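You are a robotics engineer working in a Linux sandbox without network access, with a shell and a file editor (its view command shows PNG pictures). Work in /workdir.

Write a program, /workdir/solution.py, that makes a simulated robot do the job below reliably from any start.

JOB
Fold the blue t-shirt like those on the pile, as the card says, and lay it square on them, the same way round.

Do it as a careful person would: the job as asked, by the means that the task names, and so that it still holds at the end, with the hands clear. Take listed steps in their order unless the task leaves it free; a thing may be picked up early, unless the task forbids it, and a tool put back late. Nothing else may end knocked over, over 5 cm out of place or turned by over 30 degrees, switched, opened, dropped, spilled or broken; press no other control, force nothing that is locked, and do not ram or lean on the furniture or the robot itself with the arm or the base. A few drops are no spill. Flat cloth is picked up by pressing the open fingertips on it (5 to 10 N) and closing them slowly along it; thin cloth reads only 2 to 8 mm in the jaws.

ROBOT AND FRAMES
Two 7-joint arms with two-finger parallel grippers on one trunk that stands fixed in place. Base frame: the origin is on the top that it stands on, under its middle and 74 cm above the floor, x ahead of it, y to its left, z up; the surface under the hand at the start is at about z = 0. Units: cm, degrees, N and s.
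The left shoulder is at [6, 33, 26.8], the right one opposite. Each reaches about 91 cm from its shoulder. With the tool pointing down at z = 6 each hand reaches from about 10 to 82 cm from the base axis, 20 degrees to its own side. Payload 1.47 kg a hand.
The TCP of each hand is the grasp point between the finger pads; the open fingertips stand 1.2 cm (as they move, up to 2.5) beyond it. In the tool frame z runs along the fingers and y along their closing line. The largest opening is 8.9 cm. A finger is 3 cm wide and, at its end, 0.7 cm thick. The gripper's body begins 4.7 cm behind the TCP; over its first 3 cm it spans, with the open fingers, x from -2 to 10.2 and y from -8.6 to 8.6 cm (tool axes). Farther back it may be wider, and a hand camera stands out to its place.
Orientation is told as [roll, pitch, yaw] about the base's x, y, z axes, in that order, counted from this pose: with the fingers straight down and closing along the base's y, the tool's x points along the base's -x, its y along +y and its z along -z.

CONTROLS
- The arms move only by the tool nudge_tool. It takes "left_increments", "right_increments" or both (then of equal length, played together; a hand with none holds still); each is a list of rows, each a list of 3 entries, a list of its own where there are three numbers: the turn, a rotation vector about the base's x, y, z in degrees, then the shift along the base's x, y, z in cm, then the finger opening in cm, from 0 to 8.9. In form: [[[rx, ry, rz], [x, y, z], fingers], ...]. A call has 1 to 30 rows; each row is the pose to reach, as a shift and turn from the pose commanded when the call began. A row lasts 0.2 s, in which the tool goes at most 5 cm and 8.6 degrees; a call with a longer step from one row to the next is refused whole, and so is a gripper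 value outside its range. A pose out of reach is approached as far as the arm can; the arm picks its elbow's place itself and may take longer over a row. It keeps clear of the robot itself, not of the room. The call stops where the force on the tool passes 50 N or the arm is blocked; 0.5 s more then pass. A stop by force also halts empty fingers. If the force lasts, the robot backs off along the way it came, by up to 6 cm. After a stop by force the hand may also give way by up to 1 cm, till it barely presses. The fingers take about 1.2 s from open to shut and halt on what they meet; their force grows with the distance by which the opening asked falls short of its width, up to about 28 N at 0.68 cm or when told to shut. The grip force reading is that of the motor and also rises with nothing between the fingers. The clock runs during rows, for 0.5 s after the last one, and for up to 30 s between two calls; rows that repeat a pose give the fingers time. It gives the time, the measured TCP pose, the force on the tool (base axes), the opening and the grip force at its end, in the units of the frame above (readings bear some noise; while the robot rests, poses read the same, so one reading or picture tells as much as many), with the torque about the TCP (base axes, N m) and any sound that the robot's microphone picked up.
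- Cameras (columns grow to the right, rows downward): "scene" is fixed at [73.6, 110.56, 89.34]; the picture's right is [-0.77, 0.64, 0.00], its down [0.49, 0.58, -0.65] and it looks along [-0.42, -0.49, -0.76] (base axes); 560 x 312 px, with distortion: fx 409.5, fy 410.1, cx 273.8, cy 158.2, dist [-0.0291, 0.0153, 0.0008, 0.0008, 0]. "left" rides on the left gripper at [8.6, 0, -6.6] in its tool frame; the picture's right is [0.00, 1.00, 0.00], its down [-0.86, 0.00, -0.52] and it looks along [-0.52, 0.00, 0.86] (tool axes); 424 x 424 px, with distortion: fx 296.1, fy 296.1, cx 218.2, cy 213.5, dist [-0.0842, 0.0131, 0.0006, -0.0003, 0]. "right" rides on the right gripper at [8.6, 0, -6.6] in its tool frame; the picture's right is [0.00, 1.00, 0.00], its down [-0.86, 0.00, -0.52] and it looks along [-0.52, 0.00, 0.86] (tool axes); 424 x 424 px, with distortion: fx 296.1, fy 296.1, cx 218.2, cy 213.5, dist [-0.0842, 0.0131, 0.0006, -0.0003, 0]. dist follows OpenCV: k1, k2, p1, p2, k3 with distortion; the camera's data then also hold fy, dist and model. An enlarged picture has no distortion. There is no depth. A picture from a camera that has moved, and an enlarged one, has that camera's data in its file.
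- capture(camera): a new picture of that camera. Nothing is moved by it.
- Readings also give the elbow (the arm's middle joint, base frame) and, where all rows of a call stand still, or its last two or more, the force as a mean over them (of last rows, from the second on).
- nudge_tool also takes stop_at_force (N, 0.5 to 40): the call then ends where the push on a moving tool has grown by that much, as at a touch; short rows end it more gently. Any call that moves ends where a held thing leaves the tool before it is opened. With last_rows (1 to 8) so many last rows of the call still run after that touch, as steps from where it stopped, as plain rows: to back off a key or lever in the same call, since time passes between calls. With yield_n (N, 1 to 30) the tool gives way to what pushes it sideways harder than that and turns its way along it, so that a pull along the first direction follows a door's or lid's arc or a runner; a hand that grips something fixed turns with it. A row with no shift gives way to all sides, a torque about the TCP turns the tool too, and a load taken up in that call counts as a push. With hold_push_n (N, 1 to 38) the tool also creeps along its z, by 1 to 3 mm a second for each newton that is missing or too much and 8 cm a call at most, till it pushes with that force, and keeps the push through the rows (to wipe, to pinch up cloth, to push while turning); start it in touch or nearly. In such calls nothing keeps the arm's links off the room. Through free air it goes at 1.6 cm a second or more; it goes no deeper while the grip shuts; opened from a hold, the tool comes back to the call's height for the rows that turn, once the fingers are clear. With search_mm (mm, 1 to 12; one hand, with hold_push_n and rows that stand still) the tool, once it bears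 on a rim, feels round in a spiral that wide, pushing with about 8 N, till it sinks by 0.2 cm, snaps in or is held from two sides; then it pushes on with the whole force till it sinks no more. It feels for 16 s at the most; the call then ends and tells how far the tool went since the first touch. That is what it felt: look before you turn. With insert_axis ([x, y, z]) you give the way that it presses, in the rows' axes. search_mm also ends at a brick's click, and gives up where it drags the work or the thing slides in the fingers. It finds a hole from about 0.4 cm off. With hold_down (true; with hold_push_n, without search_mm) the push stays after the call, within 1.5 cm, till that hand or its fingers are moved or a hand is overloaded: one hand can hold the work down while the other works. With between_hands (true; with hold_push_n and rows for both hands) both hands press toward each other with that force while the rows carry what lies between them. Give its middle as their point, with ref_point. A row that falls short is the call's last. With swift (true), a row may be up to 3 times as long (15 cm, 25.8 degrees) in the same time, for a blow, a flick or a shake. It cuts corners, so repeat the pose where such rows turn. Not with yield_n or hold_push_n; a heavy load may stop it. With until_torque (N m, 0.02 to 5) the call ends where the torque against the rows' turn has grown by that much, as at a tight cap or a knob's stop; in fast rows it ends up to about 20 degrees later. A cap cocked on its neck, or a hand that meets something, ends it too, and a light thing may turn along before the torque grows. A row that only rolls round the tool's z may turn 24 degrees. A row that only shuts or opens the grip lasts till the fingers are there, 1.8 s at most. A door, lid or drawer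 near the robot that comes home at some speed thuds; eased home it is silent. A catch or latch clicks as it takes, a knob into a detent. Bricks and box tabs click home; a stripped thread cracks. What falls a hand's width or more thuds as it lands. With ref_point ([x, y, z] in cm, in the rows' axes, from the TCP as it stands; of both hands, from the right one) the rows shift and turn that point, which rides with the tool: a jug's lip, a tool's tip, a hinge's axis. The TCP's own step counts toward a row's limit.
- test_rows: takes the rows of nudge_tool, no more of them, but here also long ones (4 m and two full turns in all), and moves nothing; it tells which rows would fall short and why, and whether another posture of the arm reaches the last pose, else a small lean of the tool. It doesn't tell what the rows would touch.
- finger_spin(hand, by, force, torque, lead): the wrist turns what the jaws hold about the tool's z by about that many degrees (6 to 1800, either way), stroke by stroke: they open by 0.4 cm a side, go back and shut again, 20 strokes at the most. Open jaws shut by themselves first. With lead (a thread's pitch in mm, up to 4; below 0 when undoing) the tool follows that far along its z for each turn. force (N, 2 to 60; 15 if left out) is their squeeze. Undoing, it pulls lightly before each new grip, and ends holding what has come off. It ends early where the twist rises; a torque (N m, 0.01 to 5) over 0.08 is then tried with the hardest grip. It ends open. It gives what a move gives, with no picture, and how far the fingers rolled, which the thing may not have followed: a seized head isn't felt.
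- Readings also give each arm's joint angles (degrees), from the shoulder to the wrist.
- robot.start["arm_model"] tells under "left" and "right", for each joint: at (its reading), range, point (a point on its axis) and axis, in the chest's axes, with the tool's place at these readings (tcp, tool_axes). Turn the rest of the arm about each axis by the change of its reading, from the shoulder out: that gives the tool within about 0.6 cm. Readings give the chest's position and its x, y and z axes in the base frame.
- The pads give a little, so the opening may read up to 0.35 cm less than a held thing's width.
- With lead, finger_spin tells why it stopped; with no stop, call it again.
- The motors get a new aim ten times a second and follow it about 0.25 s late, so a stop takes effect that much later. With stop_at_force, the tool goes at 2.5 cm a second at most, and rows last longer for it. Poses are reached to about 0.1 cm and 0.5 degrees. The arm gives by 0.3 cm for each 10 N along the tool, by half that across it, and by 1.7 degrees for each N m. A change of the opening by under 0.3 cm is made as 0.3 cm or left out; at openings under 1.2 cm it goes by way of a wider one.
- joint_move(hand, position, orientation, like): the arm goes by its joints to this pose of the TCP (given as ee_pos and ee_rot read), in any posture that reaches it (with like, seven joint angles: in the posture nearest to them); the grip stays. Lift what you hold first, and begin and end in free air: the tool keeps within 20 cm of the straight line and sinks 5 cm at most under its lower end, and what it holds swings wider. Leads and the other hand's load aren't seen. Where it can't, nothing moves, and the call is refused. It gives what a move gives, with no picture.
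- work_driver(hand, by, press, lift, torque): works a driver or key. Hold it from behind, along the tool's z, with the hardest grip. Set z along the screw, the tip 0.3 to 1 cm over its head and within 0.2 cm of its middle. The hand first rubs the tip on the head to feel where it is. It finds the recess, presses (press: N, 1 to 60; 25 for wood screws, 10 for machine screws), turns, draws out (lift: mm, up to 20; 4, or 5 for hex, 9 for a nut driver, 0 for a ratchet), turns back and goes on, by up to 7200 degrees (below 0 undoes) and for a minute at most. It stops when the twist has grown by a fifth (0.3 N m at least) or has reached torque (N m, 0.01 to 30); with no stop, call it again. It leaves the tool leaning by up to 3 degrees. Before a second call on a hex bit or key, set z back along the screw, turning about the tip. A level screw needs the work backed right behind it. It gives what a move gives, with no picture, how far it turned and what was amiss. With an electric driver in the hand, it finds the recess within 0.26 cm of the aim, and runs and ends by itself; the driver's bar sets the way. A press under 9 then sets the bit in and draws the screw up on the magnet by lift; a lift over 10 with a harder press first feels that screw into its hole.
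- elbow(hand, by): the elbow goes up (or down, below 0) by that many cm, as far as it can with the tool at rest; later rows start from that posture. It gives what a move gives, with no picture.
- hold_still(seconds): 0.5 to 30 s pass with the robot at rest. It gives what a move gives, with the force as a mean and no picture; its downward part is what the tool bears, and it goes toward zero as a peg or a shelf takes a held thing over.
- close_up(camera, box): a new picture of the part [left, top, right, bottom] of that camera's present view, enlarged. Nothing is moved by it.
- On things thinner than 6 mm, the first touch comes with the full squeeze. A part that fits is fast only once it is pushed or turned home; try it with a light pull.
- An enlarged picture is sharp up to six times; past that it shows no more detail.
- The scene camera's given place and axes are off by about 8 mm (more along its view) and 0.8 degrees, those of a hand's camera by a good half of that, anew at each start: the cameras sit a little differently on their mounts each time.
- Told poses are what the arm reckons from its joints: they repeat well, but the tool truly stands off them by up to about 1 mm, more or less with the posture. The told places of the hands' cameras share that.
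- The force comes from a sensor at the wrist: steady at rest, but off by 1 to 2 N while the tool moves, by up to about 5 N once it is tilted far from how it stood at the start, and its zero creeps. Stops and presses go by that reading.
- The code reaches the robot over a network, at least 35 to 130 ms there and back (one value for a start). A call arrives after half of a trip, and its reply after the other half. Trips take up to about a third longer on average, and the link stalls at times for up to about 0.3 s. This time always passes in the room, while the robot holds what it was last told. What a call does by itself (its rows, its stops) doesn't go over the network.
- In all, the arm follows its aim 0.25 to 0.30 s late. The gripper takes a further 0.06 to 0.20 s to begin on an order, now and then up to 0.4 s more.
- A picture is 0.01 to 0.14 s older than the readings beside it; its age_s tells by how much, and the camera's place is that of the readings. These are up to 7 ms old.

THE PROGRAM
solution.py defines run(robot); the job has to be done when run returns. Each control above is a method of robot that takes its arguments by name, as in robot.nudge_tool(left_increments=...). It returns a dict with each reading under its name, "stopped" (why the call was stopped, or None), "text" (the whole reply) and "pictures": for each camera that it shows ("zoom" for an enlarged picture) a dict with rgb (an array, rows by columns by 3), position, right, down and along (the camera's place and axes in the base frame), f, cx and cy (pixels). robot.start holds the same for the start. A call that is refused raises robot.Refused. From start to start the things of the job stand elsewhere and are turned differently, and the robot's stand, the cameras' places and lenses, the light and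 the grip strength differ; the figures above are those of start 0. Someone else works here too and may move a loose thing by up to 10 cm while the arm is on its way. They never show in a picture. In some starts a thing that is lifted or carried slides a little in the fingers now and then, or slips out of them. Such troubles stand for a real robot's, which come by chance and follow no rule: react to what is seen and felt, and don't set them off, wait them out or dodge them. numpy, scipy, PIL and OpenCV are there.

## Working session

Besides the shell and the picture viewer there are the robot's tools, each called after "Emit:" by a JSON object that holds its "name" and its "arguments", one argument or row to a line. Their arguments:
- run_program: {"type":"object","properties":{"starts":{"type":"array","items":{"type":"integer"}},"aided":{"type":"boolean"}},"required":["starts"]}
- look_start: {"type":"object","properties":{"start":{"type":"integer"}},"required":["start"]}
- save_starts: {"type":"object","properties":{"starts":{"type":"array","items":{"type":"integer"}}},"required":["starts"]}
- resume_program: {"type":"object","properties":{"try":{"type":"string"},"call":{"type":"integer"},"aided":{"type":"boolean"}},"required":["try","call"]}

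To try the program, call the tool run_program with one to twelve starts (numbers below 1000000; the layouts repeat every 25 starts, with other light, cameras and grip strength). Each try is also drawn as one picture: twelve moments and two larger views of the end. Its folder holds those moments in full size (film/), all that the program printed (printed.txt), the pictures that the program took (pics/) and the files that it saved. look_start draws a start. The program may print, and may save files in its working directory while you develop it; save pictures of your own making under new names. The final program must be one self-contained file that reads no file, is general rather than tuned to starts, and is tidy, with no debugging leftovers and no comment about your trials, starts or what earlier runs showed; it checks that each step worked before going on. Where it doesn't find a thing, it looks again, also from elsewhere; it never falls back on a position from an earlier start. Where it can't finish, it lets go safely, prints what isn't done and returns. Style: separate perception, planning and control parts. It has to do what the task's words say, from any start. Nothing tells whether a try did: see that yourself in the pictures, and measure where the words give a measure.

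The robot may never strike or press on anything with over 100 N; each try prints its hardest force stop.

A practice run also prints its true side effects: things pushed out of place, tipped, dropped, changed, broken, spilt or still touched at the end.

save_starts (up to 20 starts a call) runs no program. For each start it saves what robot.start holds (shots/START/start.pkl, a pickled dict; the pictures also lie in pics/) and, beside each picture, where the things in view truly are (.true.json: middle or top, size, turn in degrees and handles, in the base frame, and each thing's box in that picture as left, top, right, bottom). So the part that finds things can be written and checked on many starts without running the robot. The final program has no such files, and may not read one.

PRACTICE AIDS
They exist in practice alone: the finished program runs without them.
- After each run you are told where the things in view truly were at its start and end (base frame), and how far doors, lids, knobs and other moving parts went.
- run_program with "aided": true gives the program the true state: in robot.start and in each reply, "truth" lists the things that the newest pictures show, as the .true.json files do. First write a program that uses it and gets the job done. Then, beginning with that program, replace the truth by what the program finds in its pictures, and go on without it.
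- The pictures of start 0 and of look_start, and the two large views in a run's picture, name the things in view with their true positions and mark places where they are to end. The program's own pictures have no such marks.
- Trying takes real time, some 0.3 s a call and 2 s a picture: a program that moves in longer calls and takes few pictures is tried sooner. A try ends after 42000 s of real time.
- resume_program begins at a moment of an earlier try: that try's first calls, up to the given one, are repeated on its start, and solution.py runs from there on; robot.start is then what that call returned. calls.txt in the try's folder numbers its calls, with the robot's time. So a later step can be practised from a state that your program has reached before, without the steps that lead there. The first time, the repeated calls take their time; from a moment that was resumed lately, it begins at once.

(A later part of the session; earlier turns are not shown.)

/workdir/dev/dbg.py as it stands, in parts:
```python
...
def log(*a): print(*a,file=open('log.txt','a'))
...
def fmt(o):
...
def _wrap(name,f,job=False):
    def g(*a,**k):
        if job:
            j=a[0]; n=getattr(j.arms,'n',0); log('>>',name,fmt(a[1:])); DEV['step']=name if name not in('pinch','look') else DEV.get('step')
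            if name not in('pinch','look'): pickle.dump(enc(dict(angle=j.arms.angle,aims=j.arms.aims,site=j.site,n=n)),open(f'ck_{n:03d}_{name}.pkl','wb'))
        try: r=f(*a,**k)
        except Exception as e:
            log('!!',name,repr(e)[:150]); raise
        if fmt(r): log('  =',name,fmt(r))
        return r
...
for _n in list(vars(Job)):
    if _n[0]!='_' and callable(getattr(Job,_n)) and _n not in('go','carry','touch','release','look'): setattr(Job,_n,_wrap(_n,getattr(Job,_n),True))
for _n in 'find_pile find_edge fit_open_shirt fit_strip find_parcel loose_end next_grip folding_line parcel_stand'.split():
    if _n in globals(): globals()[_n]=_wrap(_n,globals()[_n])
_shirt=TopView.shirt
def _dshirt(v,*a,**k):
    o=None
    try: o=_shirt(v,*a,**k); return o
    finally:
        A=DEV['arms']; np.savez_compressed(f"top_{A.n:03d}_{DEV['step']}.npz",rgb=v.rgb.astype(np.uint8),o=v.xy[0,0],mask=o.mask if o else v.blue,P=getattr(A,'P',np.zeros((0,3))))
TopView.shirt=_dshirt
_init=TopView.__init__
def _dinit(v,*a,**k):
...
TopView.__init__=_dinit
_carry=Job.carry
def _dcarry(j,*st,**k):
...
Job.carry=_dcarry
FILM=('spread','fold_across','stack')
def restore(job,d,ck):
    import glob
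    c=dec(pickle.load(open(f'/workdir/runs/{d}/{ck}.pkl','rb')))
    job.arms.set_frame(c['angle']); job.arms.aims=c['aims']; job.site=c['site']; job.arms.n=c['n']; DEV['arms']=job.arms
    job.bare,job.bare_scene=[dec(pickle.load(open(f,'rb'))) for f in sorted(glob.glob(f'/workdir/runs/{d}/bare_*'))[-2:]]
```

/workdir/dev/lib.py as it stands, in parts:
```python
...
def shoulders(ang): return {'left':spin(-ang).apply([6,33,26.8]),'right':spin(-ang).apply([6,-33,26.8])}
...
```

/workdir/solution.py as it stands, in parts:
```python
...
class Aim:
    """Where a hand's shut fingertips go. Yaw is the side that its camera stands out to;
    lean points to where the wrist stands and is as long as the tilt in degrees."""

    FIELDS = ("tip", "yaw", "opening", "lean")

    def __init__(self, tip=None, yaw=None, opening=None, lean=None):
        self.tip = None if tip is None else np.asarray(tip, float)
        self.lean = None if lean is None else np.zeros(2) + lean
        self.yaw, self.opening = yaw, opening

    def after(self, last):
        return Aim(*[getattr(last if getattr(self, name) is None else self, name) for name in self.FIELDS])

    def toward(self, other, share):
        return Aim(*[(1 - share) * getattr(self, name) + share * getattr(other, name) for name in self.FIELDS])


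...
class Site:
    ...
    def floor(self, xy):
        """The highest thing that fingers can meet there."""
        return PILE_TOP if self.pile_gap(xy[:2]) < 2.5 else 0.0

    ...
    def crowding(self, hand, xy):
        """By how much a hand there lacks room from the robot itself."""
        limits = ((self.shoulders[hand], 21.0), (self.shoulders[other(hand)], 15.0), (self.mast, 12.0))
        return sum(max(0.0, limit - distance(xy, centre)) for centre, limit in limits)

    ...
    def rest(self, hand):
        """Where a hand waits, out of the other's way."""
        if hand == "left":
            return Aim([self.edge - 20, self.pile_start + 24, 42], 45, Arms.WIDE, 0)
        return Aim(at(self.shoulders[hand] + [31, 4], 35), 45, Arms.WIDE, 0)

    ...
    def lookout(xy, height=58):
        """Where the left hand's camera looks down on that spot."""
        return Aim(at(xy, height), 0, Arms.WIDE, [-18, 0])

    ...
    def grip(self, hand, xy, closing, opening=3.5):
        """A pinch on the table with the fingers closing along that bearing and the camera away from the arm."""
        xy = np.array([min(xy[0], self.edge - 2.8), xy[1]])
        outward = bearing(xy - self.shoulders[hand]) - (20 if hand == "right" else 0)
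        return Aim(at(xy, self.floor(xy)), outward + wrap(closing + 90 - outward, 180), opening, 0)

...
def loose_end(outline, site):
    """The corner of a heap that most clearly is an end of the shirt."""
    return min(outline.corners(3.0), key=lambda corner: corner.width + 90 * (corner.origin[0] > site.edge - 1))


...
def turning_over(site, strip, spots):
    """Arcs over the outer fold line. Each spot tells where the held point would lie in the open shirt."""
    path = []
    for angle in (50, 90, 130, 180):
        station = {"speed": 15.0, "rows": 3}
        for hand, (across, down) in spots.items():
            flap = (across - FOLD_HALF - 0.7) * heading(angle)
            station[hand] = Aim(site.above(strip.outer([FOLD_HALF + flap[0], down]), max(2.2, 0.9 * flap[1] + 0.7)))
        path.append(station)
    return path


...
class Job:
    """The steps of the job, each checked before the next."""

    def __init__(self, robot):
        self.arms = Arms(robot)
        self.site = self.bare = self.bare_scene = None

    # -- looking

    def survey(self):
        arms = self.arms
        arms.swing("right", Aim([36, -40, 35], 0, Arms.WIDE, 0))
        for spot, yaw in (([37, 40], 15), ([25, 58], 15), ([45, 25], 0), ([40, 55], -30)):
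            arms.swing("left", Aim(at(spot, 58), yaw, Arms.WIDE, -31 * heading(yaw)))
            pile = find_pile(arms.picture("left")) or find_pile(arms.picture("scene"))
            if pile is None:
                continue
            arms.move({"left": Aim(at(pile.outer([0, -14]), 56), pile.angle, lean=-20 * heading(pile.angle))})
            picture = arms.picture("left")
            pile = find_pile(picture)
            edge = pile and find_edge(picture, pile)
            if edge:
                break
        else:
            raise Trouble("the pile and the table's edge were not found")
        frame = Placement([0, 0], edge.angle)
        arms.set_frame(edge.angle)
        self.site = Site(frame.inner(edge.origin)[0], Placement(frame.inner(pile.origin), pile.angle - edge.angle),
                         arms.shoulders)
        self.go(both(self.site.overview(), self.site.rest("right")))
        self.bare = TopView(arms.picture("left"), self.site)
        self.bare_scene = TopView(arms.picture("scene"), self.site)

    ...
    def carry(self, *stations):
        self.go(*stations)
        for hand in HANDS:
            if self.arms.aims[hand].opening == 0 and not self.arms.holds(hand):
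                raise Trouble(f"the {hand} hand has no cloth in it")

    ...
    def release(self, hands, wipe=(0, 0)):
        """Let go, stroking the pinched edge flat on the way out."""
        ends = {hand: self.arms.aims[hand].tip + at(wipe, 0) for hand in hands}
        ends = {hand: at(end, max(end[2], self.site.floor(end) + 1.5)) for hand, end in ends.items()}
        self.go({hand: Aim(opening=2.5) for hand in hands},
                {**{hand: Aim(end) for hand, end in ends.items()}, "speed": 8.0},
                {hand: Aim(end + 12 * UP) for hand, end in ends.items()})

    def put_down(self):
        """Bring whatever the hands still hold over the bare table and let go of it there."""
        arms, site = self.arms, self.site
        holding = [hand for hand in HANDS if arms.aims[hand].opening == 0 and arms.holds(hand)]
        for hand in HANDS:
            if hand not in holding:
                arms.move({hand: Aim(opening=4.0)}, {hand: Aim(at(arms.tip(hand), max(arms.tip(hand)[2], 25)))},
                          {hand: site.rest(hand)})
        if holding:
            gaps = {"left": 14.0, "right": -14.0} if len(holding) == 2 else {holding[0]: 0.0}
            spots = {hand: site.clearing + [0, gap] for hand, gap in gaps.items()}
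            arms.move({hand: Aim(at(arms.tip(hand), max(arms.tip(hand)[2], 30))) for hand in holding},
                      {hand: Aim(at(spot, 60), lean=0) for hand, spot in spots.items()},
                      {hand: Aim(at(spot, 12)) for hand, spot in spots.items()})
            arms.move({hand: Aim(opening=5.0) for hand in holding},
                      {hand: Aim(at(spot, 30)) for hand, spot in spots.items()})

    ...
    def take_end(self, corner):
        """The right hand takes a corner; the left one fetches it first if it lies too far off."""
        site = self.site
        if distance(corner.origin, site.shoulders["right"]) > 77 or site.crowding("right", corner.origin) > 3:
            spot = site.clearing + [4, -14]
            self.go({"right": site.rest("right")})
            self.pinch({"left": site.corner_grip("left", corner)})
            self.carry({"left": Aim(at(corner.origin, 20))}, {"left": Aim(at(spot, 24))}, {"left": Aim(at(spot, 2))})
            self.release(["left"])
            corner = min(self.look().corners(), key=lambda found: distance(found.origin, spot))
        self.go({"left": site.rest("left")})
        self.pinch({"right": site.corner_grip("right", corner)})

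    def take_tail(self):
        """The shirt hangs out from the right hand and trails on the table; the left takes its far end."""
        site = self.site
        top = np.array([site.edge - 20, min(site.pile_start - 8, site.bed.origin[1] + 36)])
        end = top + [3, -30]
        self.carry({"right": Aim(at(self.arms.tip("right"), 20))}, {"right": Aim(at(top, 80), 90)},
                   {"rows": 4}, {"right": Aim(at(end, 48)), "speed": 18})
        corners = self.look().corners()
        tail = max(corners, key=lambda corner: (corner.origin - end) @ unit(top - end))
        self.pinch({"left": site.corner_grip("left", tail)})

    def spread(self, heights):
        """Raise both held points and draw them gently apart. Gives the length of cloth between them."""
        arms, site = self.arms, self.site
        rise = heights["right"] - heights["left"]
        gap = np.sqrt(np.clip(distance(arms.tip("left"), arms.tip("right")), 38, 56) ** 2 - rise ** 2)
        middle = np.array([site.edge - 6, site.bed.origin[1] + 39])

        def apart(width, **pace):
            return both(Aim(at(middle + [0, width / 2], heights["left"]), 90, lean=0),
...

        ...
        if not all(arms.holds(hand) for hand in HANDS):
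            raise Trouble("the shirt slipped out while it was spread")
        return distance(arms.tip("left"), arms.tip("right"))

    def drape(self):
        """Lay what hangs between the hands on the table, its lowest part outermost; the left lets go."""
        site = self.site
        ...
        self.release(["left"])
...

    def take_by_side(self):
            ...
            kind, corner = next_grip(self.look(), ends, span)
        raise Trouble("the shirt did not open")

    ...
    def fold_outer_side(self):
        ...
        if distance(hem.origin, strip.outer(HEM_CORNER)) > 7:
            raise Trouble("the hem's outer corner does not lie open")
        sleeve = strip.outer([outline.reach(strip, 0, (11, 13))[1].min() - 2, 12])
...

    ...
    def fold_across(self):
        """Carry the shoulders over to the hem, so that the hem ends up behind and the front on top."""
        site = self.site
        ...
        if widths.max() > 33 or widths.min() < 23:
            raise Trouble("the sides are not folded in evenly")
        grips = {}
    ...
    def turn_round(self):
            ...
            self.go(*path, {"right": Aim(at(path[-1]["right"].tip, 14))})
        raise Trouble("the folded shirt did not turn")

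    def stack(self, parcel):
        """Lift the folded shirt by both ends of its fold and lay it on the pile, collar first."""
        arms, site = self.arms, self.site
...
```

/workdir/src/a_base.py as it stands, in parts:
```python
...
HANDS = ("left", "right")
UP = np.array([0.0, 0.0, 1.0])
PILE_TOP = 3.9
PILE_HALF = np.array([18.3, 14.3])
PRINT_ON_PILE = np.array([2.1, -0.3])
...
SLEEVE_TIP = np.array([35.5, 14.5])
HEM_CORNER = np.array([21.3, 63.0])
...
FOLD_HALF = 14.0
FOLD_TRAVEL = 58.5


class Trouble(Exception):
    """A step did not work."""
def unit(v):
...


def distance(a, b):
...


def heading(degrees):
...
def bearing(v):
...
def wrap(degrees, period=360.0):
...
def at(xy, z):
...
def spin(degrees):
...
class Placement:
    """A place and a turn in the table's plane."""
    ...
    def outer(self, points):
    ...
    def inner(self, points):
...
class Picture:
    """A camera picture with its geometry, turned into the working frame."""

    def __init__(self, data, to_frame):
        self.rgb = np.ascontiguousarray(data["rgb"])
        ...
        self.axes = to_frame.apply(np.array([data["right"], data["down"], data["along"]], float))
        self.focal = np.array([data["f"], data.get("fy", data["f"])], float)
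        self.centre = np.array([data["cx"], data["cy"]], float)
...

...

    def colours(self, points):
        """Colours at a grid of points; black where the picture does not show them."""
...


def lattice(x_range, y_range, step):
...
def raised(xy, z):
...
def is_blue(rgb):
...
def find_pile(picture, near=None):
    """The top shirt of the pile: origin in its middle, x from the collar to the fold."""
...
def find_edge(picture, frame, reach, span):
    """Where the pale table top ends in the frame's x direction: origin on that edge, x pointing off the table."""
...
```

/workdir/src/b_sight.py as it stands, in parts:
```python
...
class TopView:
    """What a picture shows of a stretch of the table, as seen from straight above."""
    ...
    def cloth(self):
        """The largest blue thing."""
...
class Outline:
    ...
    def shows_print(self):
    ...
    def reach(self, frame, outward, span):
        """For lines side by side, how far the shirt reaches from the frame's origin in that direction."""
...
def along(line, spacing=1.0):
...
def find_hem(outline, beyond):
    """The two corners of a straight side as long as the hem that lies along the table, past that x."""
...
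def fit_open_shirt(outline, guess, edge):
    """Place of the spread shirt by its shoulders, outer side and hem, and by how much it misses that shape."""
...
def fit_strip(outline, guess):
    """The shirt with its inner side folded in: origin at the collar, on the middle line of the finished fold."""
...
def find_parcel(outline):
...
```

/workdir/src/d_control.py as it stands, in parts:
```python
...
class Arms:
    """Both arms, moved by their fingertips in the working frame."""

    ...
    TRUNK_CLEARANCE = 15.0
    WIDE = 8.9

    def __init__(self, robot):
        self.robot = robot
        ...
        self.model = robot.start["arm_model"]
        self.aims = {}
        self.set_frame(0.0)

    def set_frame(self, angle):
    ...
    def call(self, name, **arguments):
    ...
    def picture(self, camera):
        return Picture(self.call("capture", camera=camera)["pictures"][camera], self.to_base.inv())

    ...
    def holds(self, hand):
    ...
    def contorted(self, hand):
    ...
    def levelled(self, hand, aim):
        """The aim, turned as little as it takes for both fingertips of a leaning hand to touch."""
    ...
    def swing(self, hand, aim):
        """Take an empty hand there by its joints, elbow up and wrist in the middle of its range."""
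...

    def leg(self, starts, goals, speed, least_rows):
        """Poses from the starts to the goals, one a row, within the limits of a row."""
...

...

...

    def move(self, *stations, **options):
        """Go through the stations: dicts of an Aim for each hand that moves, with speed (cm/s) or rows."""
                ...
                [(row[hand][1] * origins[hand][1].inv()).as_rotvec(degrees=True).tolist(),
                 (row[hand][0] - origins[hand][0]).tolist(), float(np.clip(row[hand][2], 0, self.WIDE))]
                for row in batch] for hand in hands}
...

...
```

View /workdir/v/a.png

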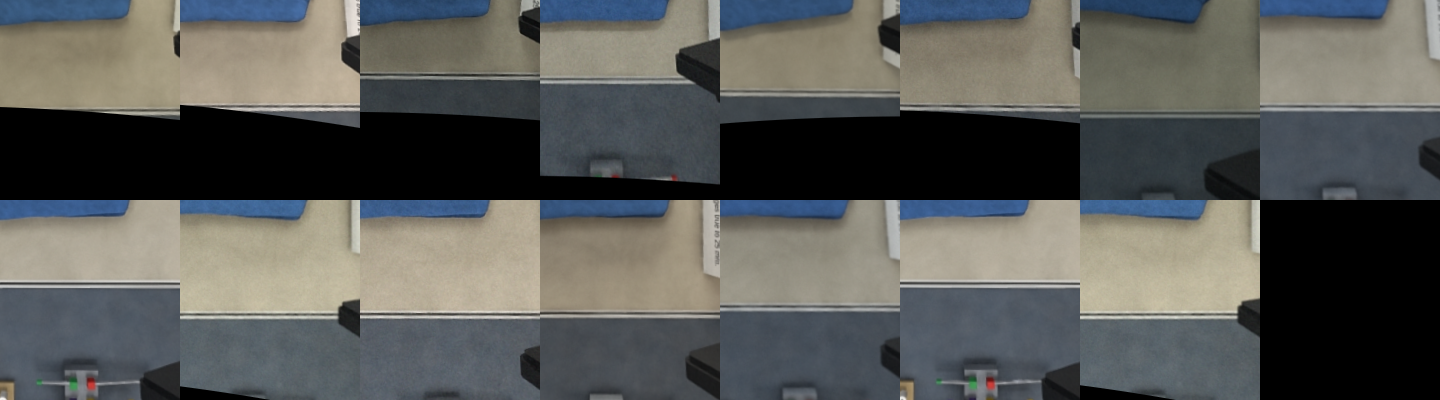

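```bash
cd /workdir && cat >> src/a_base.py <<'E'


def free_run(picture, frame, reach):
    """How far the bare table top is seen to go on in the frame's x direction."""
    grid = lattice(reach, (-10, 10), 0.5)
    light = np.median(picture.colours(raised(frame.outer(grid), 0.0)).sum(-1), axis=1)
    beyond = np.append(light[:-1] < 0.78 * light[:4].mean(), True)
    return grid[beyond.argmax(), 0, 0]
E
cat > src/c_plan.py <<'E'


# ------------------------------------------------------------------ planning

class Aim:
    """Where a hand's shut fingertips go. Yaw is the side that its camera stands out to;
    lean points to where the wrist stands and is as long as the tilt in degrees."""

    FIELDS = ("tip", "yaw", "opening", "lean")

    def __init__(self, tip=None, yaw=None, opening=None, lean=None):
        self.tip = None if tip is None else np.asarray(tip, float)
        self.lean = None if lean is None else np.zeros(2) + lean
        self.yaw, self.opening = yaw, opening

    def after(self, last):
        return Aim(*[getattr(last if getattr(self, name) is None else self, name) for name in self.FIELDS])

    def toward(self, other, share):
        return Aim(*[(1 - share) * getattr(self, name) + share * getattr(other, name) for name in self.FIELDS])


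def both(left, right, **pace):
    return {"left": left, "right": right, **pace}


def other(hand):
    return HANDS[1 - HANDS.index(hand)]


def excess(amount):
    return max(0.0, float(amount))


class Site:
    """The table, with x toward its front edge and y along that edge toward the pile and on to the table's end."""

    def __init__(self, edge, end, pile, shoulders):
        self.edge, self.end = edge, end
        self.home = self.pile = pile
        self.shoulders = {hand: shoulders[hand][:2] for hand in HANDS}
        self.mast = -0.25 * (self.shoulders["left"] + self.shoulders["right"])
        self.bed = self.plan_bed()
        self.parking = self.plan_parking()
        self.clearing = self.plan_clearing()
        self.loading, self.stand = self.plan_loading()

    def crowding(self, hand, xy):
        """By how much a hand there lacks room from the robot itself."""
        limits = ((self.shoulders[hand], 21.0), (self.shoulders[other(hand)], 15.0), (self.mast, 12.0))
        return sum(excess(limit - distance(xy, centre)) for centre, limit in limits)

    def rubbing(self, line):
        """By how much cloth along that line lacks room from the robot's feet."""
        return sum(excess(9.0 - np.linalg.norm(along(line) - foot, axis=1).min())
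                   for foot in (self.mast, *self.shoulders.values()))

    def plan_bed(self):
        """Where the open shirt lies: along the table's edge, the collar away from the pile."""
        def cost(bed):
            spots = (("right", (-17, 14)), ("right", (12, 0)), ("left", (-15, 62)), ("left", (-12, 2)))
            rubbing = self.rubbing(bed.outer([[-FOLD_HALF, 2], [-FOLD_HALF, HEM_CORNER[1]]]))
            return (3 * sum(self.crowding(hand, bed.outer(spot)) for hand, spot in spots) + 8 * rubbing
                    + 0.1 * abs(bed.origin[1] + BED_LENGTH - self.home.origin[1]) + 0.3 * bed.origin[0])

        return min((Placement([self.edge - inset, y], 0) for inset in (22, 23, 24)
                    for y in np.arange(-30.0, min(10.0, self.end - BED_LENGTH - 3))), key=cost)

    def plan_parking(self):
        """Where the pile waits while the shirt needs the room."""
        clear = self.bed.origin[1] + BED_LENGTH
        if self.home.origin[1] > clear - 1:
            return self.home
        return Placement([self.home.origin[0] + 0.7, min(clear + 3, self.end - 3)], 0)

    def plan_clearing(self):
        """Where the shirt is lifted by the right hand and its tail is within the left one's reach."""
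        def cost(spot):
            return (self.crowding("left", spot - [10, 0]) + self.crowding("right", spot + TAIL_DRAG)
                    + excess(distance(spot, self.shoulders["right"]) - 66) + excess(spot[1] - self.bed.origin[1] - 48)
                    + 0.1 * abs(spot[1] - self.bed.origin[1] - 37))

        return min((np.array([self.edge - 20, y]) for y in range(-10, 60)), key=cost)

    def plan_loading(self):
        """Where the pile is within reach of both hands, and where the folded shirt lies beside it."""
        def cost(places):
            pile, stand = places
            stretch = distance(pile.outer(PILE_HALF * [0.9, -0.9]), self.shoulders["right"])
            moved = distance(pile.origin, self.home.origin)
            rubbing = sum(self.rubbing(place.outer([[-18.5, -13], [-18.5, 13]])) for place in places)
            crowding = (self.crowding("right", stand.outer([16, -12])) + self.crowding("left", stand.outer([-6, 13]))
                        + self.crowding("left", pile.outer([-6, 13])))
            return (excess(stretch - 76) + 4 * (rubbing + crowding) + 3 * (moved > 0) + 0.1 * moved
                    + 0.3 * (pile.origin[0] - self.home.origin[0]) + 0.05 * distance(pile.origin, stand.origin))

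        piles = [Placement(self.home.origin + [x, y], self.home.angle) for x in (0, 3) for y in range(-40, 8, 2)]
        return min(((pile, Placement([self.edge - 22, pile.origin[1] - gap], 0))
                    for pile in piles for gap in (35, 39, 43)), key=cost)

    @property
    def pile_start(self):
        return self.pile.outer(PILE_HALF * [[1, -1], [-1, -1]])[:, 1].min()

    def floor(self, xy):
        """The highest thing that fingers can meet there."""
        return PILE_TOP if (abs(self.pile.inner(xy[:2])) - PILE_HALF).max() < 2.0 else 0.0

    def above(self, xy, height):
        return at(xy, self.floor(xy) + height)

    def rest(self, hand):
        """Where a hand waits, out of the other's way."""
        offset, height = ([22, 42], 46) if hand == "left" else ([31, 4], 35)
        return Aim(at(self.shoulders[hand] + offset, height), 45, WIDE, 0)

    @staticmethod
    def lookout(xy, height, yaw=0.0):
        """Where the left hand's camera looks down on that spot."""
        return Aim(at(xy, height), yaw, WIDE, -18 * heading(yaw))

    def overview(self):
        return self.lookout([self.edge - 22, self.bed.origin[1] + 34], 58)

    def grip(self, hand, xy, closing, opening=3.5):
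        """A pinch on the table with the fingers closing along that bearing and the camera away from the arm."""
        xy = np.array([min(xy[0], self.edge - 2.8), xy[1]])
        outward = bearing(xy - self.shoulders[hand]) - (20 if hand == "right" else 0)
        return Aim(self.above(xy, 0), outward + wrap(closing + 90 - outward, 180), opening, 0)

    def corner_grip(self, hand, corner, closing=None):
        return self.grip(hand, corner.outer([-1.9, 0]), corner.angle if closing is None else closing, 4.0)


def loose_end(outline, site):
    """The corner of a heap that most clearly is an end of the shirt."""
    return min(outline.corners(3.0), key=lambda corner: corner.width + 90 * (corner.origin[0] > site.edge - 1))


def tail_end(outline):
    """The corner that trailed last; of two that lie about as far, the one farther in on the table."""
    corners = outline.corners()
    farthest = max(corners, key=lambda corner: corner.origin[1])
    rivals = [corner for corner in corners if corner.origin[1] > farthest.origin[1] - 9 and corner.width < 135]
    return min(rivals + [farthest], key=lambda corner: corner.origin[0])


def laying_path(site, span):
    """Held by a sleeve and the hem corner below it, the shirt is tilted so that its shoulders fall open,
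    and is then drawn onto the table over the edge."""
    sleeve, hem = site.bed.outer([[-18, SLEEVE_GRIP[1]], [-14.5, HEM_GRIP[1]]])

    def hanging(x, z, rise, **pace):
        return both(Aim([x, sleeve[1] + np.sqrt(span ** 2 - rise ** 2), z], 90, lean=0),
                    Aim([x, sleeve[1], z + rise], 90, lean=0), **pace)

    hem[1] = sleeve[1] + np.sqrt(span ** 2 - 17 ** 2)
    return [hanging(site.edge + 8, 56, -18), {"rows": 3}, hanging(site.edge + 8, 26, 4), hanging(site.edge + 4, 8, 11),
            both(Aim(at(hem, 8), lean=[12, 0]), Aim(at(sleeve, 27)), speed=15)]


def turning_over(strip, spots):
    """Arcs over the outer fold line. Each spot tells where the held point would lie in the open shirt."""
    path = []
    for angle in (50, 90, 130, 180):
        station = {"speed": 15.0, "rows": 3}
        for hand, (across, down) in spots.items():
            flap = (across - FOLD_HALF - 0.7) * heading(angle)
            station[hand] = Aim(at(strip.outer([FOLD_HALF + flap[0], down]), max(2.2, 0.9 * flap[1] + 0.7)))
        path.append(station)
    return path


def folding_line(site, strip, middle, half):
    """Where the shoulders are drawn back to, to straighten the shirt before they are carried over."""
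    hem = strip.outer([0, HEM_CORNER[1] - 5])

    def cost(line):
        spots = {"left": line.outer([-half, 2]), "right": line.outer([half, 0])}
        crowding = sum(site.crowding(hand, spot) for hand, spot in spots.items())
        overlap = excess(line.outer([0, FOLD_TRAVEL + 9])[1] - site.pile_start)
        return 4 * crowding + overlap + 0.3 * distance(line.origin, middle)

    origins = [middle + [x, y] @ strip.axes for x in range(0, 4) for y in range(-14, -4)]
    return min((Placement(origin, bearing(hem - origin) - 90) for origin in origins), key=cost)
E
python - <<'E'
s=open('/workdir/src/a_base.py').read()
s=s.replace('''FOLD_TRAVEL = 58.5
''','''FOLD_TRAVEL = 58.0
SLEEVE_GRIP = np.array([33.8, 14.9])
HEM_GRIP = np.array([20.0, 61.7])

WIDE = 8.9
BED_LENGTH = 82.5
TAIL_DRAG = np.array([3.0, -30.0])
''')
s=s.replace('''    def __init__(self, data, to_frame):''','''    def __init__(self, data, to_frame, bias=(0.0, 0.0)):''')
s=s.replace('''        self.focal = ''','''        self.position -= spin(bearing(self.axes[0]) + 90).apply(at(bias, 0))
        self.focal = ''')
s=s.replace('''turned into the working frame."""''','''turned into the working frame.

    The bias is how far the camera sees things shifted, toward the picture's top and left."""''')
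open('/workdir/src/a_base.py','w').write(s)
s=open('/workdir/src/d_control.py').read()
s=s.replace("    WIDE = 8.9\n","").replace("self.WIDE","WIDE")
s=s.replace("        self.aims = {}\n","        self.aims = {}\n        self.camera_bias = {}\n")
s=s.replace('''        return Picture(self.call("capture", camera=camera)["pictures"][camera], self.to_base.inv())''','''        data = self.call("capture", camera=camera)["pictures"][camera]
        return Picture(data, self.to_base.inv(), self.camera_bias.get(camera, (0.0, 0.0)))''')
open('/workdir/src/d_control.py','w').write(s)
E
cat > src/e_job.py <<'E'


class Job:
    """The steps of the job, each checked before the next."""

    def __init__(self, robot):
        self.arms = Arms(robot)
        self.site = None

    # -- looking

    def survey(self):
        """Find the pile, the table's edge and its end; two views of the pile tell how the camera sits."""
        arms = self.arms
        arms.swing("right", Aim([36, -40, 35], 0, WIDE, 0))
        for spot, yaw in (([37, 40], 15), ([25, 58], 15), ([45, 25], 0), ([40, 55], -30)):
            arms.swing("left", Aim(at(spot, 58), yaw, WIDE, -31 * heading(yaw)))
            pile = find_pile(arms.picture("left")) or find_pile(arms.picture("scene"))
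            if pile is None:
                continue
            sightings = []
            for turn in (120, 0):
                self.go({"left": Site.lookout(pile.outer(PRINT_ON_PILE), 56, pile.angle + turn)})
                sightings.append(find_pile(arms.picture("left"), pile.origin))
            if all(sightings):
                shift = (sightings[0].origin - sightings[1].origin) @ pile.axes.T
                bias = np.linalg.solve(Placement([0, 0], 120).axes.T - np.eye(2), shift)
                arms.camera_bias["left"] = bias * (np.linalg.norm(bias) < 2)
            picture = arms.picture("left")
            pile = find_pile(picture, pile.origin)
            edge = pile and find_edge(picture, pile, (17, 45), (-50, 25))
            if edge:
                break
        else:
            raise Trouble("the pile and the table's edge were not found")
        room = free_run(picture, Placement(pile.origin, edge.angle + 90), (21, 50))
        frame = Placement([0, 0], edge.angle)
        pile = Placement(frame.inner(pile.origin), pile.angle - edge.angle)
        arms.set_frame(edge.angle)
        self.site = Site(frame.inner(edge.origin)[0], pile.origin[1] + room, pile, arms.shoulders)

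    def view_from(self, lookout):
        """A picture of the left hand's camera. The right hand makes way unless it holds the shirt."""
        arms = self.arms
        self.go({"left": lookout} if arms.holds("right") else both(lookout, self.site.rest("right")))
        for hand in HANDS:
            if arms.contorted(hand) and not arms.holds(hand):
                arms.relax(hand)
        return arms.picture("left")

    def look(self, height=0.5, lookout=None):
        """The shirt's outline on the bare table."""
        site = self.site
        picture = self.view_from(lookout or site.overview())
        return TopView(picture, site.edge, (site.bed.origin[1] - 35, site.pile_start - 1), height).cloth()

    def look_at_pile(self, expected):
        for shift, height in ((0, 50), (-18, 58), (12, 58)):
            pile = find_pile(self.view_from(Site.lookout(expected + [0, shift], height)), expected)
            if pile:
                self.site.pile = pile
                return pile
        raise Trouble("the pile is not in view")

    # -- handling

    def go(self, *stations):
        stopped = self.arms.move(*stations)
        if stopped:
            raise Trouble(stopped)

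    def carry(self, *stations):
        self.go(*stations)
        for hand in HANDS:
            if self.arms.aims[hand].opening == 0 and not self.arms.holds(hand):
                raise Trouble(f"the {hand} hand has no cloth in it")

    def touch(self, grips, force):
        arms = self.arms
        grips = {hand: arms.levelled(hand, grip) for hand, grip in grips.items()}
        self.go({hand: Aim(at(grip.tip, 14)).after(grip) for hand, grip in grips.items()},
                {hand: Aim(grip.tip + 2.2 * UP) for hand, grip in grips.items()})
        for hand, grip in grips.items():
            if distance(arms.tip(hand)[:2], grip.tip[:2]) > 1.5:
                raise Trouble(f"the {hand} hand does not get there")
            arms.move({hand: Aim(at(grip.tip, -1.5)), "speed": 2.5}, stop_at_force=force)

    def pinch(self, grips):
        self.touch(grips, 5.0)
        self.carry({hand: Aim(self.arms.aims[hand].tip - 0.08 * UP) for hand in grips},
                   {hand: Aim(opening=0) for hand in grips})

    def release(self, wipes):
        """Let go, stroking the pinched edge flat on the way out."""
        ends = {hand: self.arms.aims[hand].tip + at(wipe, 0) for hand, wipe in wipes.items()}
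        ends = {hand: at(end, max(end[2], self.site.floor(end) + 1.5)) for hand, end in ends.items()}
        self.go({hand: Aim(opening=2.5) for hand in ends},
                {**{hand: Aim(end) for hand, end in ends.items()}, "speed": 8.0},
                {hand: Aim(end + 12 * UP) for hand, end in ends.items()})

    def slide(self, hand, start, goal, spot, yaw):
        """Press two fingertips on that spot of a flat thing and slide it to its goal."""
        arms = self.arms
        self.touch({hand: Aim(self.site.above(start.outer(spot), 0), yaw, WIDE, 0)}, 3.5)
        yaw, height = arms.aims[hand].yaw, arms.tip(hand)[2]
        places = [start.toward(goal, share) for share in (0.25, 0.5, 0.75, 1.0)]
        arms.move({hand: Aim(), "rows": 3},
                  *[{hand: Aim(at(place.outer(spot), height), yaw + place.angle - start.angle), "speed": 11.0}
                    for place in places], hold_push_n=7.0)
        self.go({hand: Aim(at(arms.tip(hand), 14))})

    def put_down(self):
        """Bring whatever the hands still hold over the bare table and let go of it there."""
        arms, site = self.arms, self.site
        holding = [hand for hand in HANDS if arms.holds(hand)]
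        for hand in HANDS:
            if hand not in holding:
                arms.move({hand: Aim(opening=4.0)}, {hand: Aim(at(arms.tip(hand), max(arms.tip(hand)[2], 25)))},
                          {hand: site.rest(hand)})
        if holding:
            gaps = {"left": 14.0, "right": -14.0} if len(holding) == 2 else {holding[0]: 0.0}
            spots = {hand: site.clearing + [0, gap] for hand, gap in gaps.items()}
            arms.move({hand: Aim(at(arms.tip(hand), max(arms.tip(hand)[2], 30))) for hand in holding},
                      {hand: Aim(at(spot, 70), lean=0) for hand, spot in spots.items()},
                      {hand: Aim(at(spot, 12)) for hand, spot in spots.items()})
            arms.move({hand: Aim(opening=5.0) for hand in holding},
                      {hand: Aim(at(spot, 30)) for hand, spot in spots.items()})

    # -- making room

    def slide_pile(self, goal):
        pile = self.look_at_pile(self.site.pile.origin)
        for _ in range(4):
            if distance(pile.origin, goal.origin) < 2.0:
                return
            self.slide("left", pile, goal, [-0.5, -3], pile.angle + 90)
            pile = self.look_at_pile(goal.origin)
        raise Trouble("the pile does not slide")

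    def push_pile_home(self):
        """With the fingertips against the lowest shirt's side, so that the top one is left as it lies."""
        site = self.site
        for _ in range(4):
            shift = site.pile.inner(site.home.origin)
            if np.linalg.norm(shift) < 3.5:
                return
            behind = -np.sign(shift[1]) * site.pile.axes[1]
            start, end = site.pile.origin + 19 * behind, site.home.origin + 15 * behind
            self.go({"left": Aim(at(start, 16), site.pile.angle + 90, WIDE, 15 * behind)},
                    {"left": Aim(at(start, -0.5)), "speed": 12.0}, {"left": Aim(at(end, -0.5)), "speed": 8.0},
                    {"left": Aim(at(end + 3 * behind, 0))}, {"left": Aim(at(end + 3 * behind, 14))})
            self.look_at_pile(site.home.origin)
        raise Trouble("the pile is not back in its place")

    # -- opening the heap

    def take_end(self, corner):
        """The right hand takes a corner; the left one fetches it first if it lies too far off."""
        site = self.site
        if distance(corner.origin, site.shoulders["right"]) > 82 or site.crowding("right", corner.origin) > 3:
            spot = np.array([site.edge - 18, site.clearing[1] - 12])
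            self.go({"right": site.rest("right")})
            self.pinch({"left": site.corner_grip("left", corner)})
            self.carry({"left": Aim(at(corner.origin, 20))}, {"left": Aim(at(spot + [0, 8], 30))},
                       {"left": Aim(at(spot, 2))})
            self.release({"left": (0, -3)})
            corner = min(self.look().corners(), key=lambda found: distance(found.origin, spot))
        self.go({"left": site.rest("left")})
        self.pinch({"right": site.corner_grip("right", corner)})

    def take_tail(self):
        """The shirt hangs out from the right hand and trails on the table; the left takes its far end."""
        site = self.site
        self.carry({"right": Aim(at((self.arms.tip("right")[:2] + site.clearing) / 2, 22))},
                   {"right": Aim(at(site.clearing, 80), 90, lean=0)}, {"rows": 4},
                   {"right": Aim(at(site.clearing + TAIL_DRAG, 48)), "speed": 18})
        self.pinch({"left": site.corner_grip("left", tail_end(self.look()))})

    def spread(self):
        """Raise both held points and draw them gently apart. Gives the length of cloth between them."""
        arms, site = self.arms, self.site
        middle = np.array([site.edge + 3, site.bed.origin[1] + 39])

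        def apart(width, **pace):
            return both(Aim(at(middle + [0, width / 2], 56), 90, lean=0),
                        Aim(at(middle - [0, width / 2], 56), 90, lean=0), **pace)

        self.carry({hand: Aim(at(arms.tip(hand), max(arms.tip(hand)[2], 16))) for hand in HANDS},
                   apart(np.clip(distance(arms.tip("left"), arms.tip("right")), 40, 56)))
        arms.move(apart(80, speed=2.5), stop_at_force=2.0)
        if not all(arms.holds(hand) for hand in HANDS):
            raise Trouble("the shirt slipped out while it was spread")
        return distance(arms.tip("left"), arms.tip("right"))

    def drape(self, span):
        """Lay what hangs between the hands on the table, its lowest part outermost; the left lets go."""
        site = self.site
        right = np.array([site.edge - 34, site.bed.origin[1] + 8])
        left = right + [0, span - 1.5]
        self.carry(both(Aim(at(left + [24, 0], 44)), Aim(at(right + [24, 0], 44))),
                   both(Aim(at(left, 32)), Aim(at(right, 32)), speed=16),
                   both(Aim(site.above(left, 6)), Aim(at(right, 8), lean=35 * unit(site.shoulders["right"] - right))))
        self.release({"left": (0, 0)})
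        return (left + right) / 2

    def take_by_side(self):
        """From a corner in the right hand, regrip till it has a sleeve and the left the hem corner below it.

        Under both sleeves hangs the whole hem. Under a sleeve and the opposite hem corner hangs the other
        sleeve, nearer to that hem corner."""
        site = self.site
        self.take_tail()
        for _ in range(8):
            self.mind_time()
            span = self.spread()
            middle = self.drape(span)
            outline = self.look()
            hem = find_hem(outline, middle[0] + 12)
            if hem and span > 55:
                self.pinch({"left": site.corner_grip("left", hem[0], 90)})
                return self.spread()
            lowest = max(outline.corners(), key=lambda corner: corner.origin[0] - 0.1 * corner.width)
            if lowest.origin[1] > middle[1] and span > 55:
                self.pinch({"left": site.corner_grip("left", lowest)})
            else:
                self.release({"right": (0, 0)})
                self.take_end(lowest)
                self.take_tail()
        raise Trouble("the shirt did not open")

    def lay_out(self, span):
        """Draw the shirt onto the table and fold the held hem corner in. The right hand keeps its sleeve."""
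        bed = self.site.bed
        path = laying_path(self.site, min(span - 2.5, 49.5))
        down = bed.inner(path[-1]["left"].tip[:2])[1]
        self.carry(*path, {"rows": 2},
                   both(Aim(at(bed.outer([-14, down]), 5.5)), Aim(at(bed.outer([-16, SLEEVE_GRIP[1]]), 20)), speed=15),
                   both(Aim(at(bed.outer([-12, down]), 4.5)), Aim(at(bed.outer([-14, SLEEVE_GRIP[1]]), 18)), speed=12),
                   {"left": Aim(at(bed.outer([-8.5, down]), 1.8), lean=0), "speed": 12})
        self.release({"left": (3, 0)})
        return self.look()

    def change_sleeves(self):
        """The shirt lies front up: draw its other sleeve onto the table and take that one."""
        tip = self.arms.aims["right"].tip + [4, 0, 0]
        self.carry(both(self.site.rest("left"), Aim(at(tip, 50))), {"right": Aim(at(tip, 8))})
        self.release({"right": (0, 0)})
        self.take_end(max(self.look().corners(), key=lambda corner: corner.origin @ [1, -0.3]))

    def open_out(self):
        """Bring the shirt to lie open, back up. Gives its place."""
        site = self.site
        heap = self.look().points.mean(0)
        self.take_end(loose_end(self.look(0.5, Site.lookout([site.edge - 22, heap[1]], 44)), site))
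        while True:
            outline = self.lay_out(self.take_by_side())
            shirt, miss = fit_open_shirt(outline, site.bed, site.edge)
            if outline.shows_print():
                self.change_sleeves()
            elif miss < 4.0:
                return shirt
            else:
                self.go({"left": site.rest("left")})

    # -- folding

    def fold_inner_sleeve(self, shirt):
        self.carry({"right": Aim(at(shirt.outer([-4, SLEEVE_GRIP[1]]), 12)), "speed": 15},
                   {"right": Aim(at(shirt.outer([SLEEVE_GRIP[0] - 2 * FOLD_HALF - 0.8, SLEEVE_GRIP[1]]), 2.5)),
                    "speed": 15})
        self.release({"right": 3 * shirt.axes[0]})

    def fold_outer_side(self):
        site = self.site
        outline = self.look()
        strip = fit_strip(outline, site.bed)
        hem = min(outline.corners(), key=lambda corner: distance(corner.origin, strip.outer(HEM_CORNER)))
        if distance(hem.origin, strip.outer(HEM_CORNER)) > 7:
            raise Trouble("the hem's outer corner does not lie open")
        sleeve = strip.outer([outline.reach(strip, 0, (11, 13))[1].min() - 2, 12])
        grips = {"left": site.grip("left", hem.origin - [1.6, 1.8] @ strip.axes, strip.angle),
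                 "right": site.grip("right", sleeve, strip.angle)}
        self.pinch(grips)
        self.carry(*turning_over(strip, {hand: strip.inner(grip.tip[:2]) for hand, grip in grips.items()}))
        self.release({hand: -2 * strip.axes[0] for hand in HANDS})

    def fold_outer_sleeve(self):
        site = self.site
        outline = self.look()
        strip = fit_strip(outline, site.bed)
        points = strip.inner(outline.points)
        points = points[points[:, 1] < 22]
        if points[:, 0].max() < FOLD_HALF + 2:
            return
        tip = points[points[:, 0] > points[:, 0].max() - 2.5].mean(0)
        self.pinch({"right": site.grip("right", strip.outer(tip), strip.angle)})
        self.carry(*turning_over(strip, {"right": SLEEVE_TIP - [2.5, 0]})[1:])
        self.release({"right": -3 * strip.axes[0]})

    def fold_across(self):
        """Carry the shoulders over to the hem, so that the hem ends up behind and the front on top."""
        site = self.site
        outline = self.look(1.0)
        strip = fit_strip(outline, site.bed)
        widths = outline.reach(strip, 0, (8, 57))[1] + FOLD_HALF
        if widths.max() > 33 or widths.min() < 23:
            raise Trouble("the sides are not folded in evenly")
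        grips = {}
        for hand, outward, span in (("left", 180, (-9, -6)), ("right", 0, (6, 9))):
            across = (np.median(outline.reach(strip, outward, span)[1]) - 1.9) * heading(outward)[0]
            down = 1.2 - np.median(outline.reach(strip, -90, (across - 1, across + 1))[1])
            grips[hand] = Aim(at(strip.outer([across, down]), 0), strip.angle, 3.5, 0)
        middle = (grips["left"].tip + grips["right"].tip)[:2] / 2
        half = distance(grips["left"].tip, grips["right"].tip) / 2 + 0.4
        line = folding_line(site, strip, middle, half)

        def held(travel, height, lean, speed=18.0):
            return both(*[Aim(at(line.outer([x, travel]), height), line.angle, lean=lean * line.axes[1])
                          for x in (-half, half)], speed=speed)

        self.pinch(grips)
        self.carry({hand: Aim(at(grip.tip, 4)) for hand, grip in grips.items()},
                   held(0, 6, 30, 12), held(0, 17, 45, 12))
        self.carry(held(12, 17, 65), held(FOLD_TRAVEL - 26, 17.5, 35), held(FOLD_TRAVEL - 8.5, 18.5, 25), {"rows": 2},
                   held(FOLD_TRAVEL - 2.5, 10, 25, 12), held(FOLD_TRAVEL, 2, 25, 12))
        self.release({hand: 5 * line.axes[1] for hand in HANDS})

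    # -- putting it on the pile

    def turn_round(self):
        """Slide the folded shirt to its stand, turning it the way round of the pile."""
        stand = self.site.stand
        parcel = find_parcel(self.look(1.5))
        for _ in range(4):
            self.slide("right", parcel, stand, [3, -2], parcel.angle + 90)
            parcel = find_parcel(self.look(1.5, Site.lookout(stand.origin, 48)))
            if abs(wrap(stand.angle - parcel.angle)) < 12 and distance(stand.origin, parcel.origin) < 3:
                return parcel
        raise Trouble("the folded shirt did not turn")

    def stack_by_fold(self, parcel):
        """Lift the folded shirt by both ends of its fold and lay it on the pile, collar first."""
        pile = self.site.pile
        hold = parcel.size / 2 - [1.5, 2.4]
        sides = {"left": 1, "right": -1}
        self.pinch({hand: Aim(at(parcel.outer(hold * [1, side]), 0.8), parcel.angle + 90, 4.0, 0)
                    for hand, side in sides.items()})

        def held(frame, back, height, speed=18.0):
            return {**{hand: Aim(at(frame.outer([hold[0] - back, side * hold[1]]), height), frame.angle + 90)
                       for hand, side in sides.items()}, "speed": speed}

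        length = parcel.size[0] - 2
        high = PILE_TOP + length + 4
        self.carry(held(parcel, 0, 8, 12), held(parcel, 8, 24), held(parcel, 18, high),
                   held(pile, length - 2, high, 15), {"rows": 5})
        self.carry(*[held(pile, back, PILE_TOP + height, 12) for back, height in
                     ((length - 3, length), (22, length - 6), (13, 19), (5, 10), (1.5, 4), (0.5, 2.2))])
        self.release({hand: 3 * pile.axes[0] for hand in HANDS})

    def stack_by_sides(self, parcel):
        """Lift the folded shirt by both sides, with the hem, and lay it on the pile, fold first."""
        pile = self.site.pile
        hem = 2 * parcel.size[0] - HEM_CORNER[1] + 1
        hold = hem + 3.0 - parcel.size[0] / 2
        sides = {"left": 1, "right": -1}
        spots = {hand: side * (np.median(parcel.outline.reach(parcel, 90 * side, (-side * hold - 2, -side * hold + 2))[1])
                               - 2.0) for hand, side in sides.items()}
        self.pinch({hand: Aim(at(parcel.outer([hold, across]), 0.8), parcel.angle, 4.5, 0)
                    for hand, across in spots.items()})

        def held(frame, ahead, height, lean, speed=18.0):
            return {**{hand: Aim(at(frame.outer([hold + ahead, across - 1.0 * sides[hand]]), height), frame.angle,
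                                 lean=lean * frame.axes[0]) for hand, across in spots.items()}, "speed": speed}

        length = parcel.size[0] / 2 - hold
        high = PILE_TOP + length + 5
        self.carry(held(parcel, 0, 8, 10, 12), held(parcel, 12, high, 40), held(pile, length + 1, high, 40, 15),
                   {"rows": 5})
        self.carry(*[held(pile, ahead, PILE_TOP + height, lean, 12) for ahead, height, lean in
                     ((length, length, 40), (11, 18, 45), (3, 9, 45), (0, 3, 35), (0, 1.8, 10))])
        self.release({hand: 4 * side * pile.axes[1] for hand, side in sides.items()})

    def mind_time(self):
        if self.arms.state["clock"] > TIME_LIMIT:
            raise Trouble("time is up")
E
python - <<'E'
s=open('/workdir/src/d_control.py').read()
s=s.replace('''    def leg(self''','''    def relax(self, hand):
        """Bring the arm back to its usual posture, if it finds a way there."""
        try:
            self.swing(hand, self.aims[hand])
        except Trouble:
            pass

    def leg(self''')
open('/workdir/src/d_control.py','w').write(s)
s=open('/workdir/src/a_base.py').read()
s=s.replace("WIDE = 8.9\n","WIDE = 8.9\nTIME_LIMIT = 700.0\n")
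open('/workdir/src/a_base.py','w').write(s)
s=open('/workdir/dev/dbg.py').read()
s=s.replace("_shirt=TopView.shirt","_shirt=TopView.cloth").replace("TopView.shirt=_dshirt","TopView.cloth=_dshirt").replace("o.mask if o else v.blue","o.mask if o else is_blue(v.rgb)")
i=s.index("_init=TopView"); j=s.index("_carry=Job")
s=s[:i]+s[j:]
s=s.replace("loose_end next_grip folding_line parcel_stand","loose_end tail_end find_hem folding_line free_run")
s=s.replace("('go','carry','touch','release','look')","('go','carry','touch','release','look','view_from','mind_time','look_at_pile')")
s=s.replace("FILM=('spread','fold_across','stack')","FILM=('fold_outer_side','fold_across','stack_by_fold','stack_by_sides','stack')")
s=s.replace("('pinch','look')","('pinch','look','slide')")
s=s[:s.index("    job.bare,job.bare_scene")]
open('/workdir/dev/dbg.py','w').write(s)
E
cat > dev/g2.py <<'E'
def run(robot):
    j=Job(robot); a=j.arms; log(time.ctime())
    try:
        j.survey(); s=j.site; log('site',s.edge,fmt(s.pile),fmt(s.bed),'end',s.end,'park',fmt(s.parking),'clear',s.clearing,'load',fmt(s.loading),'stand',fmt(s.stand),'bias',a.camera_bias)
        log('TRUE PILE',[(a.to_base.inv().apply(t['centre'])[:2]) for t in robot.start['truth'] if t['name'].startswith('folded')][:1])
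        j.slide_pile(s.parking); j.slide_pile(Placement(s.home.origin+[0,9],s.home.angle)); j.push_pile_home()
    except Exception: log(traceback.format_exc()[-600:])
    log('END',time.ctime())
E
dev/mk.sh dev/g2.py; cat dev/mock.py
```

```text
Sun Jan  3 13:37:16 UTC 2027
import os,sys,shutil,pickle,json,glob
shutil.rmtree('/tmp/mock',ignore_errors=True); os.makedirs('/tmp/mock'); os.chdir('/tmp/mock')
exec(compile(open('/workdir/solution.py').read(),'/workdir/solution.py','exec'))
def load(f):
    p=object.__new__(Picture); p.__dict__.update(pickle.load(open('/workdir/runs/'+f+'.pkl','rb'))); return p
def png(f,a):
    f='/workdir/runs/'+f; d=json.load(open(f+'.json')); d['rgb']=cv2.imread(f+'.png')[...,::-1]; return Picture(d,a.to_base.inv())
class R:
    class Refused(Exception): pass
    def __init__(s): s.start=pickle.load(open('/workdir/shots/19/start.pkl','rb')); s.s=dict(s.start,text='',stopped=None)
    def joint_move(s,hand,position,orientation,like): s.s=dict(s.s); s.s[hand+'_ee_pos']=position; s.s[hand+'_ee_rot']=orientation; return s.s
    def hold_still(s,seconds): return s.s
    def nudge_tool(s,**k):
        s.s=dict(s.s); s.s['stopped']=None
        for h in HANDS:
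            rows=k.get(h+'_increments')
            if not rows: continue
            P=np.array([[0,0,0]]+[r[1] for r in rows]); Q=Rotation.from_rotvec([[0,0,0]]+[r[0] for r in rows],degrees=True)
            assert np.linalg.norm(np.diff(P,axis=0),axis=1).max()<=5 and np.degrees((Q[1:]*Q[:-1].inv()).magnitude()).max()<=8.6
            r=rows[-1]
            if 'stop_at_force' in k: r=rows[min(len(rows)//2,13)]; s.s['stopped']='touch'
            s.s[h+'_ee_pos']=list(np.add(s.s[h+'_ee_pos'],r[1])); s.s[h+'_opening']=max(r[2],0.3)
            s.s[h+'_ee_rot']=list((Rotation.from_rotvec(r[0],degrees=True)*Rotation.from_euler('xyz',s.s[h+'_ee_rot'],degrees=True)).as_euler('xyz',degrees=True))
            n=len(rows)
        s.s['clock']=round(s.s['clock']+0.2*n+0.6,1); return s.s
cnt={}
def pic(a,cam):
    st=DEV['step']; cnt[st]=n=cnt.get(st,0)+1
    if cam=='scene': return png('010_start19/pics/051_scene' if st=='lay_out' else '008_start19/pics/000_scene',a)
    if st=='survey': return png('008_start19/pics/004_left',a) if a.angle==0 else load('008_start19/snap00_ref')
    return load({'take_by_side':'008_start19/snap00_ref','take_end':'008_start19/snap00_ref','take_tail':'008_start19/snap00_ref','drape':'008_start19/snap08_side','fold_outer_side':'010_start19/snap02_flap1','fold_outer_sleeve':'010_start19/snap05_pre','fold_across':'010_start19/snap08_flap2','turn_round':'012_start19/snap00_pack','stack':'012_start19/snap06_laid'}.get(st,'012_start19/snap06_laid'))
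Arms.picture=pic
j=Job(R()); j.survey()
for f in (j.take_by_side,lambda:j.lay_out(52),j.fold_outer_side,j.fold_outer_sleeve,j.fold_across,j.turn_round,lambda:j.stack(find_parcel(j.look(1.5))),j.put_down):
    try: f()
    except Trouble as e: log('TROUBLE',e)
```

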